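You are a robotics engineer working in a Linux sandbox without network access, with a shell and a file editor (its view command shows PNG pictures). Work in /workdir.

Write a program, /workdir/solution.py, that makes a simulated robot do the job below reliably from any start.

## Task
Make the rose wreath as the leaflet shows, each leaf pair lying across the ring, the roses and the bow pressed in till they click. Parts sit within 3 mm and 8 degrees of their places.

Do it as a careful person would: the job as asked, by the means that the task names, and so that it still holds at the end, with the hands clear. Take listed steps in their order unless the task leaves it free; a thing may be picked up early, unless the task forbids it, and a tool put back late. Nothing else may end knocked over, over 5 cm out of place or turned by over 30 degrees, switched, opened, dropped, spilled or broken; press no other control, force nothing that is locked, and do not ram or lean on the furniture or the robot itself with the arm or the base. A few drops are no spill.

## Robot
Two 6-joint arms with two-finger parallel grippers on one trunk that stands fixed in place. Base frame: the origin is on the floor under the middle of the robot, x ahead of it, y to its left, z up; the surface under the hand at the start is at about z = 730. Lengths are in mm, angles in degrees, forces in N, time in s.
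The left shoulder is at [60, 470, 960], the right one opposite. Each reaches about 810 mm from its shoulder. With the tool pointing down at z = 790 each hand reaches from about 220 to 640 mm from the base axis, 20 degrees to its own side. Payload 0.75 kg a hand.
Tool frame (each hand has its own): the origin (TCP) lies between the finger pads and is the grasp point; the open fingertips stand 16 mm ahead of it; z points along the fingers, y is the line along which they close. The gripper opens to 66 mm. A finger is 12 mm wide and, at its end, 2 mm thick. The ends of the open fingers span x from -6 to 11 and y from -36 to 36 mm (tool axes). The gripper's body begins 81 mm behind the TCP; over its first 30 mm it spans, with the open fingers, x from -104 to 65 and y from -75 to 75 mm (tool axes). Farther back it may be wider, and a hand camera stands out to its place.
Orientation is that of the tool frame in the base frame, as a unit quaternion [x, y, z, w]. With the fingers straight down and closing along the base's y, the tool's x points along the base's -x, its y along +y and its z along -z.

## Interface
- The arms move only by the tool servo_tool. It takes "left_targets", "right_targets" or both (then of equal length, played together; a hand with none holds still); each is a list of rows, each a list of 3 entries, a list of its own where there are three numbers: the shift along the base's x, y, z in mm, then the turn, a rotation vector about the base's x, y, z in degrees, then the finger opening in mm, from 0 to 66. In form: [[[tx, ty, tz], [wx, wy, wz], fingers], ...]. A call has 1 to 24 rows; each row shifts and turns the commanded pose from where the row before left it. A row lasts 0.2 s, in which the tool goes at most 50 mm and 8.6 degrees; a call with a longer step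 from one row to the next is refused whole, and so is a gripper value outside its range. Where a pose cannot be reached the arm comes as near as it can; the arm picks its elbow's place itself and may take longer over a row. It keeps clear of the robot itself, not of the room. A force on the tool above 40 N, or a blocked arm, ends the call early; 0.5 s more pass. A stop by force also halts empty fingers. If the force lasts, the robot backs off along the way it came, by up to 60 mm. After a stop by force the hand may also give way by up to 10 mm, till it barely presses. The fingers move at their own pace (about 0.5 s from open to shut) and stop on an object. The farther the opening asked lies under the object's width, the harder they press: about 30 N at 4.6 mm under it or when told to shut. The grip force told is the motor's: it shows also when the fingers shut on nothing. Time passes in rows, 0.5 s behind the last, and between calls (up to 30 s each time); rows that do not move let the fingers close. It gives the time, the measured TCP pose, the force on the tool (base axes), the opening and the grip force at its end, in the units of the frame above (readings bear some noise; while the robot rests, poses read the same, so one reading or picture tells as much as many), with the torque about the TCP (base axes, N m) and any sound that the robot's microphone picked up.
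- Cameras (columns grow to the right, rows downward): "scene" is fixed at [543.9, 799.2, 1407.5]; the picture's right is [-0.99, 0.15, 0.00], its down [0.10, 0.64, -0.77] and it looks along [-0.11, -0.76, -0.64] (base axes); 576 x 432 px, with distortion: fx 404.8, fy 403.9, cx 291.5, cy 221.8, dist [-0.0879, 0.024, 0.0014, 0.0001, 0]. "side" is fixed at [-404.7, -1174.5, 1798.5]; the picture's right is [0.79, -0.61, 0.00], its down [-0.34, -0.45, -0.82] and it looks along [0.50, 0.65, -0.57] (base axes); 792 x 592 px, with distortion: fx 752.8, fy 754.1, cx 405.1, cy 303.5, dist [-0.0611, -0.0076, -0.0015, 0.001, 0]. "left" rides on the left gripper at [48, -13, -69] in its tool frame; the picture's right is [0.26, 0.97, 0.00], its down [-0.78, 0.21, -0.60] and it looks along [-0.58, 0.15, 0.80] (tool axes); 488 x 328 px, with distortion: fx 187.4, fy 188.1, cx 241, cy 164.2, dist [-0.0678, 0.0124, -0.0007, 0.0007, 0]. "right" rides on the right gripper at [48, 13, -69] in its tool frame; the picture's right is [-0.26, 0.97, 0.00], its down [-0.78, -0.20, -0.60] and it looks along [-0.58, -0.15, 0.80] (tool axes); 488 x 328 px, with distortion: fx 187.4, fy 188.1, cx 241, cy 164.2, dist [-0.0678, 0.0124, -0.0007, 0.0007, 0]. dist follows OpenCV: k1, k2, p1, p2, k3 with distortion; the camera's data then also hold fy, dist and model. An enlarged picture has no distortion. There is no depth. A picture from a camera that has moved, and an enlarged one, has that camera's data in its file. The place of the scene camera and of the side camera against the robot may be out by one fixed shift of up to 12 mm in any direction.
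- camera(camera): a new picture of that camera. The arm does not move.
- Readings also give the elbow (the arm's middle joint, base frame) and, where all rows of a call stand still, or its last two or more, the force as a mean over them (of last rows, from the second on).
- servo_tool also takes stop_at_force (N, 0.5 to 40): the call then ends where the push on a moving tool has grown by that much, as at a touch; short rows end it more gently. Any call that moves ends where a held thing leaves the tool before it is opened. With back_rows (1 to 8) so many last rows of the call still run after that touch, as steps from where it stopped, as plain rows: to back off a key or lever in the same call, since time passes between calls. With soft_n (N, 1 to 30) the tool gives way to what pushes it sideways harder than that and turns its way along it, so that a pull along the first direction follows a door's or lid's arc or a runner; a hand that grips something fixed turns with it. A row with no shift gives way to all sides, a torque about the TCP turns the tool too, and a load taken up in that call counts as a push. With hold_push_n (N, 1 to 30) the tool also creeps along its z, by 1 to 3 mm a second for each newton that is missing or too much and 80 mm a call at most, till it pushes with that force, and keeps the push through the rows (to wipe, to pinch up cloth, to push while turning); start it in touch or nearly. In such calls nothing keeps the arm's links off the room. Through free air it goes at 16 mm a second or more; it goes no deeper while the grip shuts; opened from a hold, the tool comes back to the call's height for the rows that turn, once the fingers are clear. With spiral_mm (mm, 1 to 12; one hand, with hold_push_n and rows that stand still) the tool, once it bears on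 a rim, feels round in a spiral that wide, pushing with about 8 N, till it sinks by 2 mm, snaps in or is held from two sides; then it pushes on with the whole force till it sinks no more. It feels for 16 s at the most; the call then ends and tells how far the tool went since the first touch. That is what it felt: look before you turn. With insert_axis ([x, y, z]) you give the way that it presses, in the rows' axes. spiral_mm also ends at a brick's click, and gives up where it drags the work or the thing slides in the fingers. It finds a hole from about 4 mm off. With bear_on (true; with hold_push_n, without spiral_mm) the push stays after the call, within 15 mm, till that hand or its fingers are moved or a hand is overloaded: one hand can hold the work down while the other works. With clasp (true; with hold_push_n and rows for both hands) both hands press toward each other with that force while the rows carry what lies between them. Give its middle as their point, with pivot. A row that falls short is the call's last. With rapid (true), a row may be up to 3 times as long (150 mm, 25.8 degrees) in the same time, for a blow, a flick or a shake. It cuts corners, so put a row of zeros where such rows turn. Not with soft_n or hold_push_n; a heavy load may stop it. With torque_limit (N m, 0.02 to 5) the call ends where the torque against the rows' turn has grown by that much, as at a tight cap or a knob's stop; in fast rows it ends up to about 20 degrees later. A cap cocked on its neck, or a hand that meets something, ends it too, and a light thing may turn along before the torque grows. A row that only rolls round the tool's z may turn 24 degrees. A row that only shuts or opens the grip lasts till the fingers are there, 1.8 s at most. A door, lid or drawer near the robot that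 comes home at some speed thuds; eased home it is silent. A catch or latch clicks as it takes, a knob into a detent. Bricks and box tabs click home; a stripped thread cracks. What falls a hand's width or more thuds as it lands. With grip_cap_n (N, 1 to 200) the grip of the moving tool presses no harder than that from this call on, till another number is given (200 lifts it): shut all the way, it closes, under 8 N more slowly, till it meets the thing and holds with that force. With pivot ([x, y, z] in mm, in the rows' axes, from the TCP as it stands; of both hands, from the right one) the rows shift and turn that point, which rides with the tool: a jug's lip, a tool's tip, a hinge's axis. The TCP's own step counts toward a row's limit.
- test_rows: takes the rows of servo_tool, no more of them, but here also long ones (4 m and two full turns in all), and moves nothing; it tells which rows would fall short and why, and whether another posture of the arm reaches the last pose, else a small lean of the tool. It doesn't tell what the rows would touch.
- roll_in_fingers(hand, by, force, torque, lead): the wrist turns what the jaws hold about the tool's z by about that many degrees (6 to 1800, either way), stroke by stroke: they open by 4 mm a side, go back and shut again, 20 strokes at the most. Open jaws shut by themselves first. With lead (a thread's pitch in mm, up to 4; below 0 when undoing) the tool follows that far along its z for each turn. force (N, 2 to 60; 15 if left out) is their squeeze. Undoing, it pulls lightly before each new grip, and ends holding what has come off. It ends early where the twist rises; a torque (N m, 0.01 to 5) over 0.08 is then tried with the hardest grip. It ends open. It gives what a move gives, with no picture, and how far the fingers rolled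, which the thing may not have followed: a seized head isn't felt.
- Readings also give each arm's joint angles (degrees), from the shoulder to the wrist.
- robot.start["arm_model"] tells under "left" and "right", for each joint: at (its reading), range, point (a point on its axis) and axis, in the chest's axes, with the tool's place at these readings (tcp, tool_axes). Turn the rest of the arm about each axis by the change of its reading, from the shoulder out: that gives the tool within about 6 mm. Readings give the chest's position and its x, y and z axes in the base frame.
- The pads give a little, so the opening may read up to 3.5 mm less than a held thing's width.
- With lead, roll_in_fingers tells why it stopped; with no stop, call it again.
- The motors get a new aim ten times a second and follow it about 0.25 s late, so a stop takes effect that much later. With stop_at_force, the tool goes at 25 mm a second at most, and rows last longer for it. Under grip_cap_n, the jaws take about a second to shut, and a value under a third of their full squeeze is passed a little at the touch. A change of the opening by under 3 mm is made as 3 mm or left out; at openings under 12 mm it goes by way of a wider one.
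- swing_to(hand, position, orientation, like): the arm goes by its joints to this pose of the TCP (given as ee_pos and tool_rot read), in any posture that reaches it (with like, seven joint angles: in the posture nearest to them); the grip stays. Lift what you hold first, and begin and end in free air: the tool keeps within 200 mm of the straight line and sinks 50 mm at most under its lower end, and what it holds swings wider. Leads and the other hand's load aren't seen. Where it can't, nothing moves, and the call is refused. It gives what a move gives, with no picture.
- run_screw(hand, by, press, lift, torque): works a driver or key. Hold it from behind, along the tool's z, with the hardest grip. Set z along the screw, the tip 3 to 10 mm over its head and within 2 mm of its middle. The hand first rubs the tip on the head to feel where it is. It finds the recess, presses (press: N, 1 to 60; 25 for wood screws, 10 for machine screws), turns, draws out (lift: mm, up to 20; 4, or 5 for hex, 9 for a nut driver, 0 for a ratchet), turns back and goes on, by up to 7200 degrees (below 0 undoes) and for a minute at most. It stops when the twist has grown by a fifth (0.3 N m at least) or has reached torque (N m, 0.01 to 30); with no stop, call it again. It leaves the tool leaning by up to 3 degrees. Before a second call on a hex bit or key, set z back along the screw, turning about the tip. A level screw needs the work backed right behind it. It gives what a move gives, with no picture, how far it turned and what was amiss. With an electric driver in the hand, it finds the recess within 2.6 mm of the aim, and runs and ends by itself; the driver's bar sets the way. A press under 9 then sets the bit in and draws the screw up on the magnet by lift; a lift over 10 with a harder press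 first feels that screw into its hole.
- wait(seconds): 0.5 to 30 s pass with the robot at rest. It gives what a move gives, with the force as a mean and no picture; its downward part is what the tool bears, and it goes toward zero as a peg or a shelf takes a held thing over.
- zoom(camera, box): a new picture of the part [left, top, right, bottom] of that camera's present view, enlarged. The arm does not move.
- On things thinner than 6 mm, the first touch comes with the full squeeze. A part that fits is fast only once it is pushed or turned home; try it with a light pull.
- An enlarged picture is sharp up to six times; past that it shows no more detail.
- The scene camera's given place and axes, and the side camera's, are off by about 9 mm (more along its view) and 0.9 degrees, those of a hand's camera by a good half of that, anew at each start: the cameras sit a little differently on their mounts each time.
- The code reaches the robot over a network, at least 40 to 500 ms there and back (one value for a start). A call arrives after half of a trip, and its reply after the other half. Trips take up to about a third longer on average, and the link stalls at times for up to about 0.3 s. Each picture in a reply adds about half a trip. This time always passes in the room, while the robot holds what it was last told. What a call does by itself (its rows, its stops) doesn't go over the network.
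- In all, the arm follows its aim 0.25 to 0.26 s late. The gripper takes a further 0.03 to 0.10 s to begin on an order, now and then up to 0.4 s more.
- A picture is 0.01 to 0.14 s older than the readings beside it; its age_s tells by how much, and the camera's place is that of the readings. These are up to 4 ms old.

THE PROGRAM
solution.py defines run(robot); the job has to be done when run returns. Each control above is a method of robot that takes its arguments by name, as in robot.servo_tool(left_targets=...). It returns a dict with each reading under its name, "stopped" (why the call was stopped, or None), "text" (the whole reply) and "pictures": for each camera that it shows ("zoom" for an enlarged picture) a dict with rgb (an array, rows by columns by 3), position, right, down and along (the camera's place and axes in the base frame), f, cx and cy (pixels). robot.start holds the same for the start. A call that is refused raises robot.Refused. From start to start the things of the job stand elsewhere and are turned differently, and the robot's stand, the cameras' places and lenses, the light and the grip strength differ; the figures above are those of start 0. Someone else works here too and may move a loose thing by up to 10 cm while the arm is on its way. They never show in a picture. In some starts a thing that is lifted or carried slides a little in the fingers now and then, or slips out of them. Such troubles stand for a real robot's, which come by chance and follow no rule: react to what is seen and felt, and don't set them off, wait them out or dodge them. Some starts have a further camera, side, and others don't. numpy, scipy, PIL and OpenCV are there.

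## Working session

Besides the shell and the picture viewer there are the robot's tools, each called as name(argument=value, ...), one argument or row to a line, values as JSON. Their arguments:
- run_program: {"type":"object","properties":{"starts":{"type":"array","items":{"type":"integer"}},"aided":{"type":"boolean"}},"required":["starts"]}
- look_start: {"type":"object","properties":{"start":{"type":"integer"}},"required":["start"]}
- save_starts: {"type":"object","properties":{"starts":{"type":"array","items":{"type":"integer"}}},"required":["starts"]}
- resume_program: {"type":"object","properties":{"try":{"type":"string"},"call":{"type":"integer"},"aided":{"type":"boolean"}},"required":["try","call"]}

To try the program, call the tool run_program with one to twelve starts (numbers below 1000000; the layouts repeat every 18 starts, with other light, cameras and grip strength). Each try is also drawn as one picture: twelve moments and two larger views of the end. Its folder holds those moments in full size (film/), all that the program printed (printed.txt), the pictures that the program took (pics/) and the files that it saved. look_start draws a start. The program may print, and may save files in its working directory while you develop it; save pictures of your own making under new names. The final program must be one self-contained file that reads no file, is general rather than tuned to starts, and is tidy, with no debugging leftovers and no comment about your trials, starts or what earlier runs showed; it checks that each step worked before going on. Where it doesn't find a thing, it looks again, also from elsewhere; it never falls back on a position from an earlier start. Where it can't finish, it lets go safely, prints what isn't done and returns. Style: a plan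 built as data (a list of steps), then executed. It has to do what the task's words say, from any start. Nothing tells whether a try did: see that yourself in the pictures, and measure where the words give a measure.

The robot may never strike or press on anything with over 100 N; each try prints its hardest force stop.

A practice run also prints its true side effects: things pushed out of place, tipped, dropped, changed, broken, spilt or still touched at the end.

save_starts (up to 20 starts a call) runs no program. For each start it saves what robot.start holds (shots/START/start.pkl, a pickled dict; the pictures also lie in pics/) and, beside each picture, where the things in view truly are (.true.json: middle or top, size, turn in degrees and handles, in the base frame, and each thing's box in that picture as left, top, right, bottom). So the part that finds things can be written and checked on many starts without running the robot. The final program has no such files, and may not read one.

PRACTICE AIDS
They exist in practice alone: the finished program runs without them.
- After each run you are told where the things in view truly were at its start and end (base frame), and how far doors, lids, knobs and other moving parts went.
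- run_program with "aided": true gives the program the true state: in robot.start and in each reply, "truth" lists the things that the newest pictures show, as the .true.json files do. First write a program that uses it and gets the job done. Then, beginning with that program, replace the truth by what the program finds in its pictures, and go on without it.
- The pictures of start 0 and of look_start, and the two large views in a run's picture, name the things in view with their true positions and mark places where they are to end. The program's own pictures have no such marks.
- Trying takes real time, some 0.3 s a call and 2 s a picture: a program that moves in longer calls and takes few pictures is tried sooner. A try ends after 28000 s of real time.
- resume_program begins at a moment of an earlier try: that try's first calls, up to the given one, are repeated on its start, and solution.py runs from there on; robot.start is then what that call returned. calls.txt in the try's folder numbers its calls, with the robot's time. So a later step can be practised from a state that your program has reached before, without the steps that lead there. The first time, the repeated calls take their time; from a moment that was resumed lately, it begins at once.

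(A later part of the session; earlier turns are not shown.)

```bash
cd /workdir && cat src/10_geometry.py src/15_kit.py src/20_silhouette.py
```

```text
from collections import Counter
from dataclasses import dataclass
from functools import lru_cache

import cv2
import numpy as np
from scipy.interpolate import CubicSpline
from scipy.optimize import least_squares
from scipy.spatial import cKDTree
from scipy.spatial.transform import Rotation


# ---------------------------------------------------------------- geometry

UP = np.array([0.0, 0.0, 1.0])
POINTING_DOWN = np.diag([-1.0, 1.0, -1.0])


def turn(vector):
    """Rotation matrix of a rotation vector in degrees."""
    return Rotation.from_rotvec(vector, degrees=True).as_matrix()


def turn_of(matrix):
    return Rotation.from_matrix(matrix).as_rotvec(degrees=True)


def about_z(degrees):
    c, s = np.cos(np.radians(degrees)), np.sin(np.radians(degrees))
    return np.array([[c, -s, 0], [s, c, 0], [0, 0, 1]])


def about_y(degrees):
    c, s = np.cos(np.radians(degrees)), np.sin(np.radians(degrees))
    return np.array([[c, 0, s], [0, 1, 0], [-s, 0, c]])


def wrap(degrees, period=360):
    return (degrees + period / 2) % period - period / 2


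def heading(vector):
    return np.degrees(np.arctan2(vector[1], vector[0]))


def angle_between(a, b):
    return np.degrees(np.arctan2(np.linalg.norm(np.cross(a, b)), np.dot(a, b)))


def circle(count, start=0.0):
    angles = np.radians(start + np.arange(count) * 360 / count)
    return np.c_[np.cos(angles), np.sin(angles), np.zeros(count)]


def grid(*ticks):
    """All points with these coordinates, as a list."""
    return np.stack(np.meshgrid(*ticks, indexing="ij"), -1).reshape(-1, len(ticks)).astype(float)


def nearest_point(origins, rays):
    """The point that lies nearest to all the rays."""
    across = [np.eye(3) - np.outer(ray, ray) / (ray @ ray) for ray in rays]
    return np.linalg.lstsq(np.vstack(across), np.concatenate([a @ o for a, o in zip(across, origins)]), rcond=None)[0]


def tool_axes(azimuth, tilt):
    """Tool pointing down, its camera looking along the azimuth, leaning that way by tilt."""
    return about_z(azimuth) @ about_y(-tilt) @ POINTING_DOWN


class Pose:
    """A rigid placement: position p and rotation matrix R."""

    def __init__(self, p=(0, 0, 0), R=np.eye(3)):
        self.p, self.R = np.array(p, float), np.array(R, float)

    def __matmul__(self, other):
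        return Pose(self.p + self.R @ other.p, self.R @ other.R)

    def inverse(self):
        return Pose(-self.R.T @ self.p, self.R.T)

    def place(self, points):
        return np.asarray(points) @ self.R.T + self.p

    def local(self, points):
        return (np.asarray(points) - self.p) @ self.R

    def shifted(self, shift):
        return Pose(self.p + shift, self.R)

    def nudged(self, step, pivot=(0, 0, 0)):
        """Shifted by step[:3] and turned by step[3:] about a point of its own."""
        R = turn(step[3:6]) @ self.R
        return Pose(self.p + step[:3] + (self.R - R) @ pivot, R)

    def backed(self, distance):
        return self.shifted(-distance * self.axis)

    @property
    def axis(self):
        return self.R[:, 2]

    @property
    def tilt(self):
        return angle_between(self.axis, UP)


# ---------------------------------------------------------------- the kit

FINGER, KNUCKLE, BLADE, BUD, PINK, RED, GOLD, STEM, FOAM, BRASS = range(1, 11)
TABLE_TOP, BOARD_TOP, RING_TOP = 730.0, 736.0, 752.0
HOLE_COUNT, HOLE_CIRCLE, RING_RADII, EYELET_RADIUS = 14, 100.0, (82.0, 118.0), 6.3
BOARD_COLOUR = np.array([1.0, 1.0, 1.14])


def ramp(value, low, high):
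    return np.clip((value - low) / (high - low), 0, 1)


def colour_score(rgb, label):
    """How much each white-balanced pixel looks like the material, from 0 to 1."""
    r, g, b = np.moveaxis(rgb, -1, 0)
    total = r + g + b + 12
    redness, yellowness = (r - g) / total, (g - b) / total
    greenness = yellowness - redness
    if label == FINGER:
        return -1.2 * np.log(total)
    if label == FOAM:
        return ramp(greenness, 0.03, 0.15)
    if label == BRASS:
        return ramp(redness, -0.06, 0.08)
    if label == RED:
        return ramp(redness, 0.17, 0.42) * ramp(yellowness, 0.12, 0.05)
    if label == PINK:
        return ramp(redness, 0.02, 0.08) * ramp(yellowness, 0.03, -0.02) * ramp(redness, 0.42, 0.32)
    if label == GOLD:
        return ramp(yellowness - 0.35 * redness, 0.11, 0.19) * ramp(redness, -0.03, 0.01)
    if label == BLADE:
        return ramp(greenness, 0.24, 0.4) * ramp(redness, -0.06, -0.12)
    if label == STEM:
        return ramp(greenness, 0.05, 0.2) * ramp(total, 330, 220)
    return ramp(greenness, 0.05, 0.12) * ramp(redness, -0.15, -0.08) * ramp(redness, 0.04, 0.01) * ramp(total, 130, 330)


# ---------------------------------------------------------------- silhouette fitting

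class Mesh:
    """Quads made from patches (grid of points, closed round, label)."""

    def __init__(self, *patches):
        vertices, faces, labels, count = [], [], [], 0
        for points, closed, label in patches:
            rows, columns = points.shape[:2]
            i, j = np.mgrid[:rows - 1, :columns if closed else columns - 1]
            k = (j + 1) % columns
            quads = np.stack([i * columns + j, i * columns + k, (i + 1) * columns + k, (i + 1) * columns + j], -1)
            vertices.append(points.reshape(-1, 3))
            faces.append(quads.reshape(-1, 4) + count)
            labels.append(np.full(i.size, label))
            count += rows * columns
        self.vertices, self.faces, self.labels = map(np.concatenate, (vertices, faces, labels))
        u, v = grid(*[np.linspace(0, 1, 4)] * 2).T
        blend = np.c_[(1 - u) * (1 - v), u * (1 - v), u * v, (1 - u) * v]
        self.surface = (blend @ self.vertices[self.faces]).reshape(-1, 3)


def draw(view, points, faces):
    """For each pixel the number (from 1) of the nearest face, and each face's depth."""
    corners = np.clip(np.round(view.pixels(points) * 16), -1e6, 1e6).astype(np.int32)[faces]
    depths = points[faces, 2]
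    depth, ahead = depths.mean(1), depths.min(1) > 3
    numbers = np.zeros(view.rgb.shape[:2], np.uint16)
    for i in np.argsort(-depth):
        if ahead[i]:
            cv2.fillConvexPoly(numbers, corners[i], int(i) + 1, 8, 4)
    return numbers, depth


def outline(view, points, mesh, labels):
    """Per label: pixels on the mesh's visible outline, their outward normals and their faces."""
    numbers, depth = draw(view, points, mesh.faces)
    label_at, depth = np.r_[0, mesh.labels][numbers], np.r_[np.inf, depth]
    height, width = numbers.shape
    for label in labels:
        curves, _ = cv2.findContours((label_at == label).astype(np.uint8), cv2.RETR_LIST, cv2.CHAIN_APPROX_NONE)
        curves = [curve[:, 0] for curve in curves if len(curve) > 12]
        if not curves:
            continue
        at = np.concatenate([c[::3] for c in curves])
        smooth = np.concatenate([(c + np.roll(c, 1, 0) + np.roll(c, -1, 0))[::3] / 3 for c in curves])
        tangent = np.concatenate([(np.roll(c, -3, 0) - np.roll(c, 3, 0))[::3] for c in curves])
        length = np.linalg.norm(tangent, axis=1)
        keep = (length > 3.5) & (at.min(1) > 3) & (at[:, 0] < width - 4) & (at[:, 1] < height - 4)
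        at, smooth = at[keep], smooth[keep]
        normal = tangent[keep, ::-1] * [-1, 1] / length[keep, None]
        inside, outside = tuple(at.T[::-1]), tuple(np.round(at + 2.5 * normal).astype(int).T[::-1])
        keep = (depth[numbers[outside]] > depth[numbers[inside]] - 1) & (label_at[outside] != label)
        if label != FINGER:
            keep &= ~view.hidden[inside]
        if keep.any():
            yield label, smooth[keep], normal[keep], numbers[inside][keep].astype(int) - 1


def find_edges(view, label, at, normal, reach):
    """How far along each normal the material ends, and how clearly."""
    steps = np.arange(-reach - 5, reach + 6, dtype=np.float32)
    line = (at[:, None] + steps[None, :, None] * normal[:, None]).astype(np.float32)

    def drops(image, kernel):
        profile = cv2.remap(image, line, None, cv2.INTER_LINEAR, borderMode=cv2.BORDER_REPLICATE)
        return np.lib.stride_tricks.sliding_window_view(profile, 7, axis=1) @ kernel

    drop = drops(view.score(label), np.array([2, 3, 4, 0, -4, -3, -2]) / 9)
    change = np.linalg.norm(drops(view.balanced, np.array([0, 1, 2, 0, -2, -1, 0]) / 3), axis=-1)
    steps, rows = steps[3:-3], np.arange(len(at))
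    rough = np.argmax(drop * np.exp(-0.5 * (steps / reach) ** 2), 1)
    best = np.clip(np.argmax(change * np.exp(-0.5 * ((steps - steps[rough, None]) / 2) ** 2), 1), 1, len(steps) - 2)
    before, peak, after = change[rows, best - 1], change[rows, best], change[rows, best + 1]
    fine = np.clip((before - after) / 2 / np.minimum(before - 2 * peak + after, -1e-6), -1, 1)
    return steps[best] + fine, drop[rows, rough]


def fit_outline(views, mesh, labels, place, spread, reaches):
    """Finds the parameters x for which place(x, view), the mesh in camera axes, lies on the pictures' edges.

    spread is how far from zero each may be expected. Gives x and the share of the outline found.
    """
    spread = np.asarray(spread, float)
    x = np.zeros(len(spread))
    for reach in reaches:
        slopes, gaps, weights = [], [], []
        for view in views:
            points = place(x, view)
            motion = np.stack([place(x + step, view) - points for step in 0.01 * np.eye(len(x))], -1) / 0.01
            for label, at, normal, face in outline(view, points, mesh, labels):
                gap, drop = find_edges(view, label, at, normal, reach)
                corners = mesh.faces[face]
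                sideways = np.c_[normal, -(normal * (at - view.centre)).sum(1) / view.f]
                sideways *= view.f / points[corners, 2].mean(1)[:, None]
                slopes.append(np.einsum("ni,nik->nk", sideways, motion[corners].mean(1)))
                gaps.append(gap)
                weights.append(np.clip(drop / 0.2 - 1, 0, 1))
        if not slopes:
            return x, 0.0
        slope, gap, weight = map(np.concatenate, (slopes, gaps, weights))
        step, scale = np.zeros(len(x)), max(reach / 4, 1.0)
        for slack in (2, 2, 1, 1, 1, 1):
            trust = weight / (1 + ((gap - slope @ step) / (scale * slack)) ** 2) / (4 * scale ** 2)
            stiffness = slope.T @ (slope * trust[:, None]) + np.diag(spread ** -2)
            step = np.linalg.solve(stiffness, slope.T @ (trust * gap) - x / spread ** 2)
        x += step
    found = weight / (1 + ((gap - slope @ step) / 2) ** 4)
    return x, float(found.sum() / (len(found) + 10))
```

```bash
cd /workdir && cat src/25_parts.py src/30_arm.py
```

```text
# ---------------------------------------------------------------- the parts' shapes
# A part's origin is the tip of its stem, z runs up the stem, x along the blades or the bow's loops.

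def lathe(profile, label, count=20):
    profile = np.array(profile, float)
    return circle(count) * profile[:, 0, None, None] + profile[:, 1, None, None] * UP, True, label


def stem_patch():
    return lathe([(0, 0), (1.45, 0), (2.9, 2), (2.9, 5), (2.9, 8), (2.9, 11), (2.9, 13.3)], STEM, 12)


def leaf_mesh():
    t = np.linspace(0, 1, 15)
    half_width = CubicSpline(np.array([0, 1, 2, 4, 6, 8, 10, 12]) / 12, [4, 7.4, 9.6, 11.45, 10.9, 8.6, 4.95, 0])(t)
    y = half_width[:, None] * [-1, -0.5, 0, 0.5, 1, 1, 0.5, 0, -0.5, -1]
    z = CubicSpline([0, 0.5, 1], [15.4, 19.75, 20.6])(t)[:, None] + 0.01 * y * y + 0.08 * np.abs(y) - np.repeat([0, 0.85], 5)
    blade = np.stack([4 + 36 * t[:, None] + 0 * y, y, z], -1)
    bud = [(2.9, 13.2), (6.5, 13.2), (6.5, 16), (6.55, 19), (6.55, 22), (6.55, 25), (6.55, 27), (6.05, 29), (5.3, 30.9),
           (3, 32.8), (0, 33)]
    return Mesh(stem_patch(), lathe(bud, BUD), (blade, True, BLADE), (blade * [-1, -1, 1], True, BLADE))


def rose_mesh(label):
    def whorl(radius, height, notch, dip, foot, bulge, phase):
        off_middle = (wrap(np.arange(40) * 9.0, 72) / 36) ** 2
        t = np.linspace(0, 1, 5)[:, None] ** 0.7
        r = foot + (radius - notch * off_middle - foot) * (t + bulge * t * (1 - t))
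        z = 17.6 + (height - dip * off_middle - 17.6) * t
        return circle(40, phase) * r[..., None] + z[..., None] * UP, True, label

    return Mesh(stem_patch(), lathe([(2.9, 13), (6, 13), (9.5, 13), (11.1, 17.6)], STEM),
                lathe([(0, 17.7), (6, 17.7), (13, 17.6)], label),
                whorl(22.7, 30.2, 2.4, 3.05, 13.05, 0.11, 0), whorl(18.8, 34.5, 1.25, 2.65, 9.05, 0.36, 33),
                lathe([(16, 35), (12, 37), (8.3, 38.9), (4, 38.9), (0, 38.9)], label))


def bow_mesh():
    square = circle(24) / ((np.abs(circle(24)) ** 8).sum(1) ** 0.125)[:, None]
    knot = np.array([square * [6.9 - inset, 8.7 - inset * (1.26 if inset > 3 else 1), 0] + z * UP for z, inset in (
        (13.6, 4), (13.6, 1.5), (14.05, 0.45), (15.1, 0), (19, 0), (24, 0), (29, 0), (33.4, 0), (34.45, 0.45),
        (34.9, 1.5), (34.9, 4), (34.9, 6.9))])
    t, across = np.linspace(0, np.pi, 23)[:, None], np.linspace(-1, 1, 5)
    out = np.abs(np.sin(t))
    loop = np.stack([4 + 28.4 * out + 0 * across, across * (4.75 + 9.1 * out),
                     29.65 + 7.95 * np.cos(t) * (0.24 + out ** 1.23) + 0 * across], -1)
    t = np.linspace(0, 1, 10)[:, None] * [0.96, 1.0, 0.92, 0.99, 1.14]
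    tail = np.stack([across * (3.7 + 2.75 * t), -37 * t, 26 - 8.7 * t], -1) @ about_z(25.1).T + [1.95, -6, 0]
    ribbons = [(patch * [side, 1, 1], False, GOLD) for patch in (loop, tail) for side in (1, -1)]
    return Mesh(stem_patch(), (knot, True, GOLD), *ribbons)


RING_MESH = Mesh(lathe([(79, -16), (79, 2), (121, 2), (121, -16)], FOAM, 48))
SETTING_PITCHES = (-35, -29, -22, -14, -6, 2, 10, 17, 24, 30, 35, 40, 44, 48)
TURNING_PITCHES = (-150, -135, -120, -105, -90, -70, -50, 55, 70, 90, 105, 120, 135, 150, 180)


@dataclass(eq=False)
class Pinch:
    """A way to hold a part between the fingertips."""

    width: float        # across the gripped faces
    opening: float      # of the fingers on their way in
    least: float        # opening under which they have lost the part
    force: float
    narrowest: float = 0.0  # opening down to which they must stay clear of blades, loops and tails
    heights: tuple = ()     # up the stem, the best first
    spins: range = ()       # turns of the hand round the stem at which the grip is firm
    pitches: tuple = SETTING_PITCHES + TURNING_PITCHES
    rolls: tuple = (0,)     # sideways leans of the hand that the closing fingers put right
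    cost: float = 0.0


@dataclass(eq=False)
class Kind:
    """A kind of part: its shape and colours, how it may lie, and how it is held and set."""

    name: str
    mesh: Mesh
    colours: tuple
    symmetry: int       # degrees round the stem after which it looks the same
    middle: np.ndarray
    rests: tuple        # tilt and heading of "up" in the part's frame, for each way it can lie
    stops: tuple        # the rests in which it may be put down on the way, each with its cost
    pinches: tuple
    room: float         # that it needs round it when it is put down
    handles: tuple      # points at which it may be snatched out of a tight place
    wings: tuple        # points at which it may be pushed round in its hole
    turns: tuple        # of its x from the ring's radius, at which it is to sit
    clicks: bool
    uprights: tuple = (UP,)  # it falls right way up if "up", mirrored to positive x, is within 90 degrees of these

    @property
    def crown(self):
        """The middle of its top."""
        points = self.mesh.vertices
        return points[np.hypot(points[:, 0], points[:, 1]) < 4, 2].max() * UP

    def toppling_cost(self, up):
        """How unlikely it is to fall right way up from the attitude in which up, in its own frame, is this."""
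        off = max(angle_between(np.r_[abs(up[0]), up[1:]], upright) for upright in self.uprights)
        return np.interp(off, (55, 75, 90, 100, 180), (0, 1.5, 6, 9, 10))


def rose_kind(name, label):
    return Kind(name, rose_mesh(label), (label,), 72, 28 * UP,
                rests=((0, 0), (55, 0), (55, 36), (115, 0), (166, 0)), stops=((55, 0, 0), (55, 36, 0), (0, 0, 5)),
                pinches=(Pinch(44, 62, 22, 10, 50, (27,), range(0, 360, 36)),), room=52, handles=((0, 0, 26),),
                wings=(), turns=tuple(range(0, 360, 8)), clicks=True)


BY_THE_STEM = Pinch(5.8, 20, 1.5, 22, 3, (6, 5, 4), range(0, 360, 30),
                    pitches=(-150, -135, -120, -90, 90, 120, 135, 150, 180), rolls=(0, -15, 15), cost=2)
LEAF = Kind("leaf pair", leaf_mesh(), (BLADE, BUD), 180, 21 * UP,
            rests=((0, 0), (47, 90), (65, 90), (95, 90), (123, 90), (160, 0)), stops=((0, 0, 0), (65, 90, 1)),
            pinches=(Pinch(13, 29, 3.2, 22, 7, (24.5, 25.5, 26.5, 27.5, 28.5, 29.5), range(0, 360, 15)), BY_THE_STEM),
            room=54, handles=((0, 0, 24), (20, 0, 19.5), (-20, 0, 19.5)), wings=((27, 0, 20.5), (-27, 0, 20.5)),
            turns=(0, 180), clicks=False)
PINK_ROSE, RED_ROSE = rose_kind("pink rose", PINK), rose_kind("red rose", RED)
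BOW = Kind("bow", bow_mesh(), (GOLD,), 360, 27 * UP,
           rests=((0, 0), (23, 90), (41, -7), (41, -173), (71, -90), (180, 0)), stops=((23, 90, 0), (0, 0, 1.5)),
           pinches=(Pinch(17.4, 36, 4.4, 22, 22, (31, 32, 33, 34, 16), range(0, 360, 180), rolls=(0, -10, 10, -20, 20)),
                    BY_THE_STEM),
           room=62, handles=((0, 0, 27), (22, 0, 29.6), (-22, 0, 29.6)), wings=((24, 0, 31), (-24, 0, 31)),
           turns=(90,), clicks=True, uprights=((0, -0.18, 1), (0.52, 0.85, 0.08)))
KINDS, ROSES = (LEAF, PINK_ROSE, RED_ROSE, BOW), (PINK_ROSE, RED_ROSE)


def leaning(tilt, bearing):
    """The rotation of a part that rests so."""
    return turn(np.cross(circle(1, bearing)[0], UP) * tilt)


def refine_pose(kind, pose, views, shift, swing, spin, reaches=(24, 16, 10, 6, 4, 3)):
    """Fits a part's pose to pictures. shift (mm), swing and spin (degrees) tell how far off the guess may be.

    Gives the pose and the share of the outline found.
    """
    def moved(x):
        return pose.nudged(np.r_[x[:3], pose.R @ x[3:]], kind.middle)

    def place(x, view):
        return view.camera.local(moved(x).place(kind.mesh.vertices))

    spread = np.r_[np.broadcast_to(shift, 3), swing, swing, spin]
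    x, found = fit_outline(views, kind.mesh, kind.colours + (STEM,), place, spread, reaches)
    return moved(x), found
# ---------------------------------------------------------------- the arms and their cameras

UPPER_ARM, FOREARM, HAND = 305.94, 300.0, 199.8
JOINT_RANGE = np.array([[-150, 150], [-60, 79], [14, 150], [-165, 165], [6, 121], [-168, 168]])
JOINT_PLAY, PLAY_BY_REACH = np.array([0.55, 0.45, 0.7, 0.2, 0.15, 0.45]), np.array([0, 0.002, 0, 0, 0, 0])
JOINT_SLACK = np.array([0.05, 0.07, 0.12, 0.1, 0.1, 0.3])
JOINT_SCATTER = np.array([0.05, 0.08, 0.2, 0.08, 0.2, 0.1])
JOINT_STIFFNESS = np.array([0.75, 4.6, 3.9, 0.3, 0.65, 0.18])  # N m for each degree
MOUNTS = {"left": Pose([47.8, -12.7, -69.3], turn([-31.13, -24.0, 72.39])),
          "right": Pose([47.8, 12.7, -69.3], turn([-25.68, -33.37, 100.79]))}
PICTURE = (488, 328)
WIDE_OPEN, TRAVEL_HEIGHT = 66.0, 845.0
# Along a finger: z, then the section's extent in x and its extent outward from the gap.
FINGER_SECTIONS = np.array([[16, -2.4, 7.3, 0, 1.8], [-19, -15.7, 14, 3.7, 17.7], [-31, -20, 16, 5, 23],
                            [-40, -23, 22, 5.7, 24], [-58, -26, 27, 7.5, 26]])


class Setback(Exception):
    """A move or a check did not work out; the step may be tried afresh."""


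class Link:
    """The robot's controls, with a count of the clicks that its microphone has picked up."""

    def __init__(self, robot):
        self.robot, self.start, self.clicks = robot, robot.start, 0

    def call(self, control, **arguments):
        reply = getattr(self.robot, control)(**arguments)
        self.clicks += any(line.startswith("heard") and "snap" in line for line in reply["text"].splitlines())
        return reply


def finger_section(z):
    return [np.interp(-z, -FINGER_SECTIONS[:, 0], FINGER_SECTIONS[:, i]) for i in range(1, 5)]


def finger_mesh(opening):
    patches = []
    for side in (1, -1):
        for heights, label in ((np.linspace(16, -19, 12), FINGER), (np.linspace(-19, -58, 10), KNUCKLE)):
            x0, x1, inner, outer = finger_section(heights)
            patch = np.stack([np.c_[x, side * (opening / 2 + y), heights]
                             for x, y in ((x0, inner), (x1, inner), (x1, outer), (x0, outer))], 1)
            patches.append((np.concatenate([np.tile(patch[0].mean(0), (1, 4, 1)), patch]), True, label))
    return Mesh(*patches)


class View:
    """An undistorted picture of a hand camera, with the joint readings at which it was taken."""

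    def __init__(self, arm, picture):
        self.arm, self.joints, self.opening = arm, arm.joints, arm.opening
        self.rgb, self.f, self.centre = picture["rgb"], picture["f"], np.array([picture["cx"], picture["cy"]])
        self.scores, self.finger_mask = {}, None
        self.camera = arm.pose(self.joints) @ arm.mount

    def pixels(self, points):
        return points[..., :2] / np.maximum(points[..., 2:], 1) * self.f + self.centre

    def project(self, world):
        return self.pixels(self.camera.local(world))

    def rays(self, pixels):
        flat = (np.asarray(pixels, float) - self.centre) / self.f
        return np.concatenate([flat, np.ones(flat.shape[:-1] + (1,))], -1) @ self.camera.R.T

    def on_level(self, pixels, z):
        rays = self.rays(pixels)
        return self.camera.p + rays * (z - self.camera.p[2]) / np.minimum(rays[..., 2:], -1e-3)

    def finger_pixels(self, tool, opening):
        fingers = finger_mesh(opening)
        numbers, _ = draw(self, self.camera.local(tool.place(fingers.vertices)), fingers.faces)
        return cv2.dilate((numbers > 0).astype(np.uint8), np.ones((9, 9))) > 0

    @property
    def hidden(self):
        if self.finger_mask is None:
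            self.finger_mask = self.finger_pixels(self.camera @ self.arm.mount.inverse(), self.opening)
        return self.finger_mask

    def hide_fingers(self, tool, opening):
        """Leaves out what the other hand's fingers cover."""
        self.finger_mask = self.hidden | self.finger_pixels(tool, opening)

    @property
    def balanced(self):
        """The picture white-balanced; a channel that is clipped is not dimmed."""
        if "rgb" not in self.scores:
            smooth = cv2.GaussianBlur(self.rgb.astype(np.float32), (0, 0), 0.8)
            clipped = ramp(smooth, 238, 254)
            self.scores["rgb"] = smooth * np.maximum(self.arm.colour_gain, 1.06 * clipped)
        return self.scores["rgb"]

    def score(self, label):
        if label not in self.scores:
            self.scores[label] = colour_score(self.balanced, label).astype(np.float32)
        return self.scores[label]

    def sample(self, image, world):
        """The image's values at world points (a grid or a list), and whether each is in sight."""
        local = self.camera.local(world)
        at = np.atleast_2d(self.pixels(local)).astype(np.float32)
        at = at[None] if at.ndim == 2 else at
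        seen = cv2.remap((~self.hidden).astype(np.uint8), at, None, cv2.INTER_NEAREST).reshape(local.shape[:-1])
        values = cv2.remap(image, at, None, cv2.INTER_LINEAR).reshape(local.shape[:-1] + image.shape[2:])
        return values, (seen > 0) & (local[..., 2] > 10)


class Errors:
    """What is amiss with an arm's readings: joint offsets, the place of its base and that of its tool."""

    SPREAD = np.array([1.5, 1, 1, 3, 3, 4] + [12, 12, 6, 0.25, 0.25] + [1, 1, 1.5, 0.4, 0.4])

    def __init__(self, shoulder, shares=np.zeros(16)):
        self.shares, values = shares, shares * self.SPREAD
        lean = turn([*values[9:11], 0])
        self.joints = values[:6]
        self.base = Pose(shoulder - lean @ shoulder + values[6:9], lean)
        self.tool = Pose(values[11:14], turn([*values[14:], 0]))


class Arm:
    """One arm: its calibrated kinematics, its moves and its camera.

    Joint values are those of the motors: waist, shoulder, elbow, forearm roll, wrist bend, tool roll.
    Poses are true ones, in the frame in which the ring was found.
    """

    def __init__(self, link, side):
        self.link, self.side = link, side
        self.sign = 1 if side == "left" else -1
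        self.shoulder = np.add(link.start["chest position"], link.start["arm_model"][side]["point"][1])
        self.mount, self.colour_gain = MOUNTS[side], np.ones(3, np.float32)
        self.errors = Errors(self.shoulder)
        self.read(link.start)
        self.command, self.grip = self.joints.copy(), WIDE_OPEN
        self.way, self.sag, self.sag_doubt, self.hangs_free = np.zeros(6), np.zeros(6), np.ones(6), False

    def forward(self, q):
        upper = about_z(q[0]) @ about_y(q[1])
        lower = upper @ about_y(q[2])
        R = lower @ about_z(q[3]) @ about_y(q[4]) @ about_z(q[5])
        return Pose(self.shoulder + UPPER_ARM * upper[:, 2] + FOREARM * lower[:, 2] + HAND * R[:, 2], R)

    def backward(self, pose):
        wrist = pose.p - HAND * pose.axis - self.shoulder
        cosine = (wrist @ wrist - UPPER_ARM ** 2 - FOREARM ** 2) / (2 * UPPER_ARM * FOREARM)
        elbow = np.arccos(np.clip(cosine, -1, 1))
        shoulder = (np.arctan2(np.hypot(*wrist[:2]), wrist[2])
                    - np.arctan2(FOREARM * np.sin(elbow), UPPER_ARM + FOREARM * np.cos(elbow)))
        waist, shoulder, elbow = heading(wrist), np.degrees(shoulder), np.degrees(elbow)
        M = (about_z(waist) @ about_y(shoulder + elbow)).T @ pose.R
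        return np.array([waist, shoulder, elbow, heading(M[:2, 2]), np.degrees(np.arccos(np.clip(M[2, 2], -1, 1))),
                         heading([-M[2, 0], M[2, 1]])])

    def pose(self, joints=None, errors=None):
        errors = errors or self.errors
        return errors.base @ self.forward((self.joints if joints is None else joints) + errors.joints) @ errors.tool

    def solve(self, pose):
        return self.backward(self.errors.base.inverse() @ pose @ self.errors.tool.inverse()) - self.errors.joints

    def margin(self, pose):
        """Degrees that the nearest joint has to spare at this pose; below zero it is out of reach."""
        q = self.solve(pose)
        return min((q - JOINT_RANGE[:, 0]).min(), (JOINT_RANGE[:, 1] - q).min())

    def within_reach(self, pose):
        """The pose, or what the joints' ranges leave of it."""
        return self.pose(np.clip(self.solve(pose), *JOINT_RANGE.T))

    def read(self, reply):
        R = Rotation.from_quat(reply[self.side + "_tool_rot"]).as_matrix()
        self.joints = self.backward(Pose(reply[self.side + "_ee_pos"], R))
        self.opening = reply[self.side + "_grip_width"]
        self.force = np.array(reply[self.side + "_ft_force"])

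    def look(self, box=(0, 0) + PICTURE):
        picture = self.link.call("zoom", camera=self.side, box=list(box))["pictures"]["zoom"]
        R = Rotation.from_matrix(np.array([picture[k] for k in ("right", "down", "along")]).T).as_matrix()
        self.joints = self.backward(Pose(picture["position"], R) @ MOUNTS[self.side].inverse())
        return View(self, picture)

    def look_at(self, point, size):
        """An enlarged picture that spans size mm round the point."""
        local = (self.pose() @ self.mount).local(point)
        f, picture = self.link.start["pictures"][self.side]["f"], np.array(PICTURE)
        depth = max(local[2], 20)
        half = np.clip(size * f / depth * np.linalg.norm(local) / depth, 56, picture[1]) * picture / picture[1] / 2
        middle = np.clip(picture / 2 + local[:2] / depth * f, half, picture - half)
        return self.look([int(round(v)) for v in (*(middle - half), *(middle + half))])

    def viewpoint(self, point, distance, azimuth, tilt, gaze=15):
        """Tool pose from which the camera sees the point ahead of the fingers, gaze degrees off the tool's axis."""
        R = tool_axes(azimuth, tilt)
        sight = np.array([-np.sin(np.radians(gaze)), 0.1 * self.sign, np.cos(np.radians(gaze))])
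        return Pose(point - R @ (self.mount.p + distance * sight), R)

    def azimuth(self, point):
        return heading(point - self.shoulder)

    def run_rows(self, rows, **options):
        reply = self.link.call("servo_tool", **{self.side + "_targets": rows}, **options)
        self.read(reply)
        if reply["stopped"]:
            self.command, self.way, self.hangs_free = self.joints.copy(), np.zeros(6), False
        return reply

    def follow(self, path, **options):
        """Steps the command through a list of joint values. Gives the reason if the robot stopped early."""
        rows, before = [], self.forward(self.command)
        for q in path:
            after = self.forward(q)
            shift, spin = after.p - before.p, turn_of(after.R @ before.R.T)
            count = int(max(np.linalg.norm(shift) / 48, np.linalg.norm(spin) / 8.4)) + 1
            rows += [[list(shift / count), list(spin / count), self.grip]] * count
            before = after
        self.command = np.array(path[-1])
        for first in range(0, len(rows), 24):
            stopped = self.run_rows(rows[first:first + 24], **options)["stopped"]
            if stopped:
                return stopped
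        return None

    def lead(self):
        """How far the command has to be ahead of the joints, for their sag and their play."""
        reach = np.linalg.norm((self.forward(self.joints).p - self.shoulder)[:2])
        return self.sag + (JOINT_PLAY + PLAY_BY_REACH * reach) * self.way / 2

    def move(self, pose, pace=40.0, floor=None, touching=False):
        """Moves by the joints at pace mm a row; with floor, the TCP stays above it. Gives the reason for a stop."""
        start, here = self.joints, self.pose()
        change = self.solve(pose) - start
        if self.margin(pose) < -3 or touching and np.abs(change).max() > 90:
            return "out of reach"
        if self.hangs_free:
            gain = self.sag_doubt / (self.sag_doubt + JOINT_SCATTER ** 2)
            self.sag = self.sag + gain * (self.command - self.joints - self.lead())
            self.sag_doubt = (1 - gain) * self.sag_doubt
        self.way = np.where(np.abs(change) > JOINT_SLACK, np.sign(change), self.way)
        self.sag_doubt = self.sag_doubt + 0.07 ** 2 + (0.02 * np.abs(change).max()) ** 2
        self.hangs_free = not touching
        length = max(np.linalg.norm(pose.p - here.p), 5.5 * np.linalg.norm(turn_of(pose.R @ here.R.T)),
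                     4.5 * np.abs(change).max())
        count = int(length / pace) + 1
        shares = np.r_[np.arange(1, count) / count, 1 - 0.4 / count, 1 - 0.12 / count, 1]
        path = [start + share * change for share in shares]
        if floor is not None:
            for i, q in enumerate(path[:-1]):
                passing = self.pose(q)
                raised = passing.shifted(UP * max(min(floor, here.p[2], pose.p[2]) - passing.p[2], 0))
                if self.margin(raised) > -8:
                    path[i] = self.solve(raised)
        return self.follow([q + self.lead() for q in path])

    def bear(self, pose, point, force):
        """Pushes with a point of the tool, which is held up at this pose, by setting the soft joints beyond it."""
        q = self.solve(pose)
        levers = np.array([self.pose(q + step).place(point) - self.pose(q).place(point) for step in np.eye(6) / 100])
        goal = q + self.lead() + np.degrees(levers / 10) @ force / JOINT_STIFFNESS
        self.hangs_free = False
        return self.follow([self.command + share * (goal - self.command) for share in (0.25, 0.5, 0.75, 1, 1)])

    def relax(self):
        """Takes the command back to where the arm is, so that it neither pushes nor creeps on."""
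        self.way, self.hangs_free = np.zeros(6), False
        self.follow([self.joints + self.sag])

    def travel(self, pose, pace=40.0):
        """Goes to the pose over the top of everything on the table."""
        here = self.pose()
        if here.p[2] < TRAVEL_HEIGHT - 20 and np.linalg.norm((here.p - pose.p)[:2]) > 15:
            self.move(self.within_reach(here.shifted((TRAVEL_HEIGHT - here.p[2]) * UP)), pace=20)
        over = pose.shifted(max(TRAVEL_HEIGHT - pose.p[2], 0) * UP)
        stopped = self.move(self.within_reach(over) if self.margin(pose) > -3 else over, pace, floor=TRAVEL_HEIGHT)
        if pose.p[2] < TRAVEL_HEIGHT and not stopped:
            stopped = self.move(pose, pace=15)
        if stopped:
            raise Setback(f"the {self.side} arm did not get there: {stopped}")

    def set_grip(self, opening, rows=1, **options):
        self.grip = float(opening)
        self.run_rows([[[0, 0, 0], [0, 0, 0], self.grip]] * rows, **options)
```

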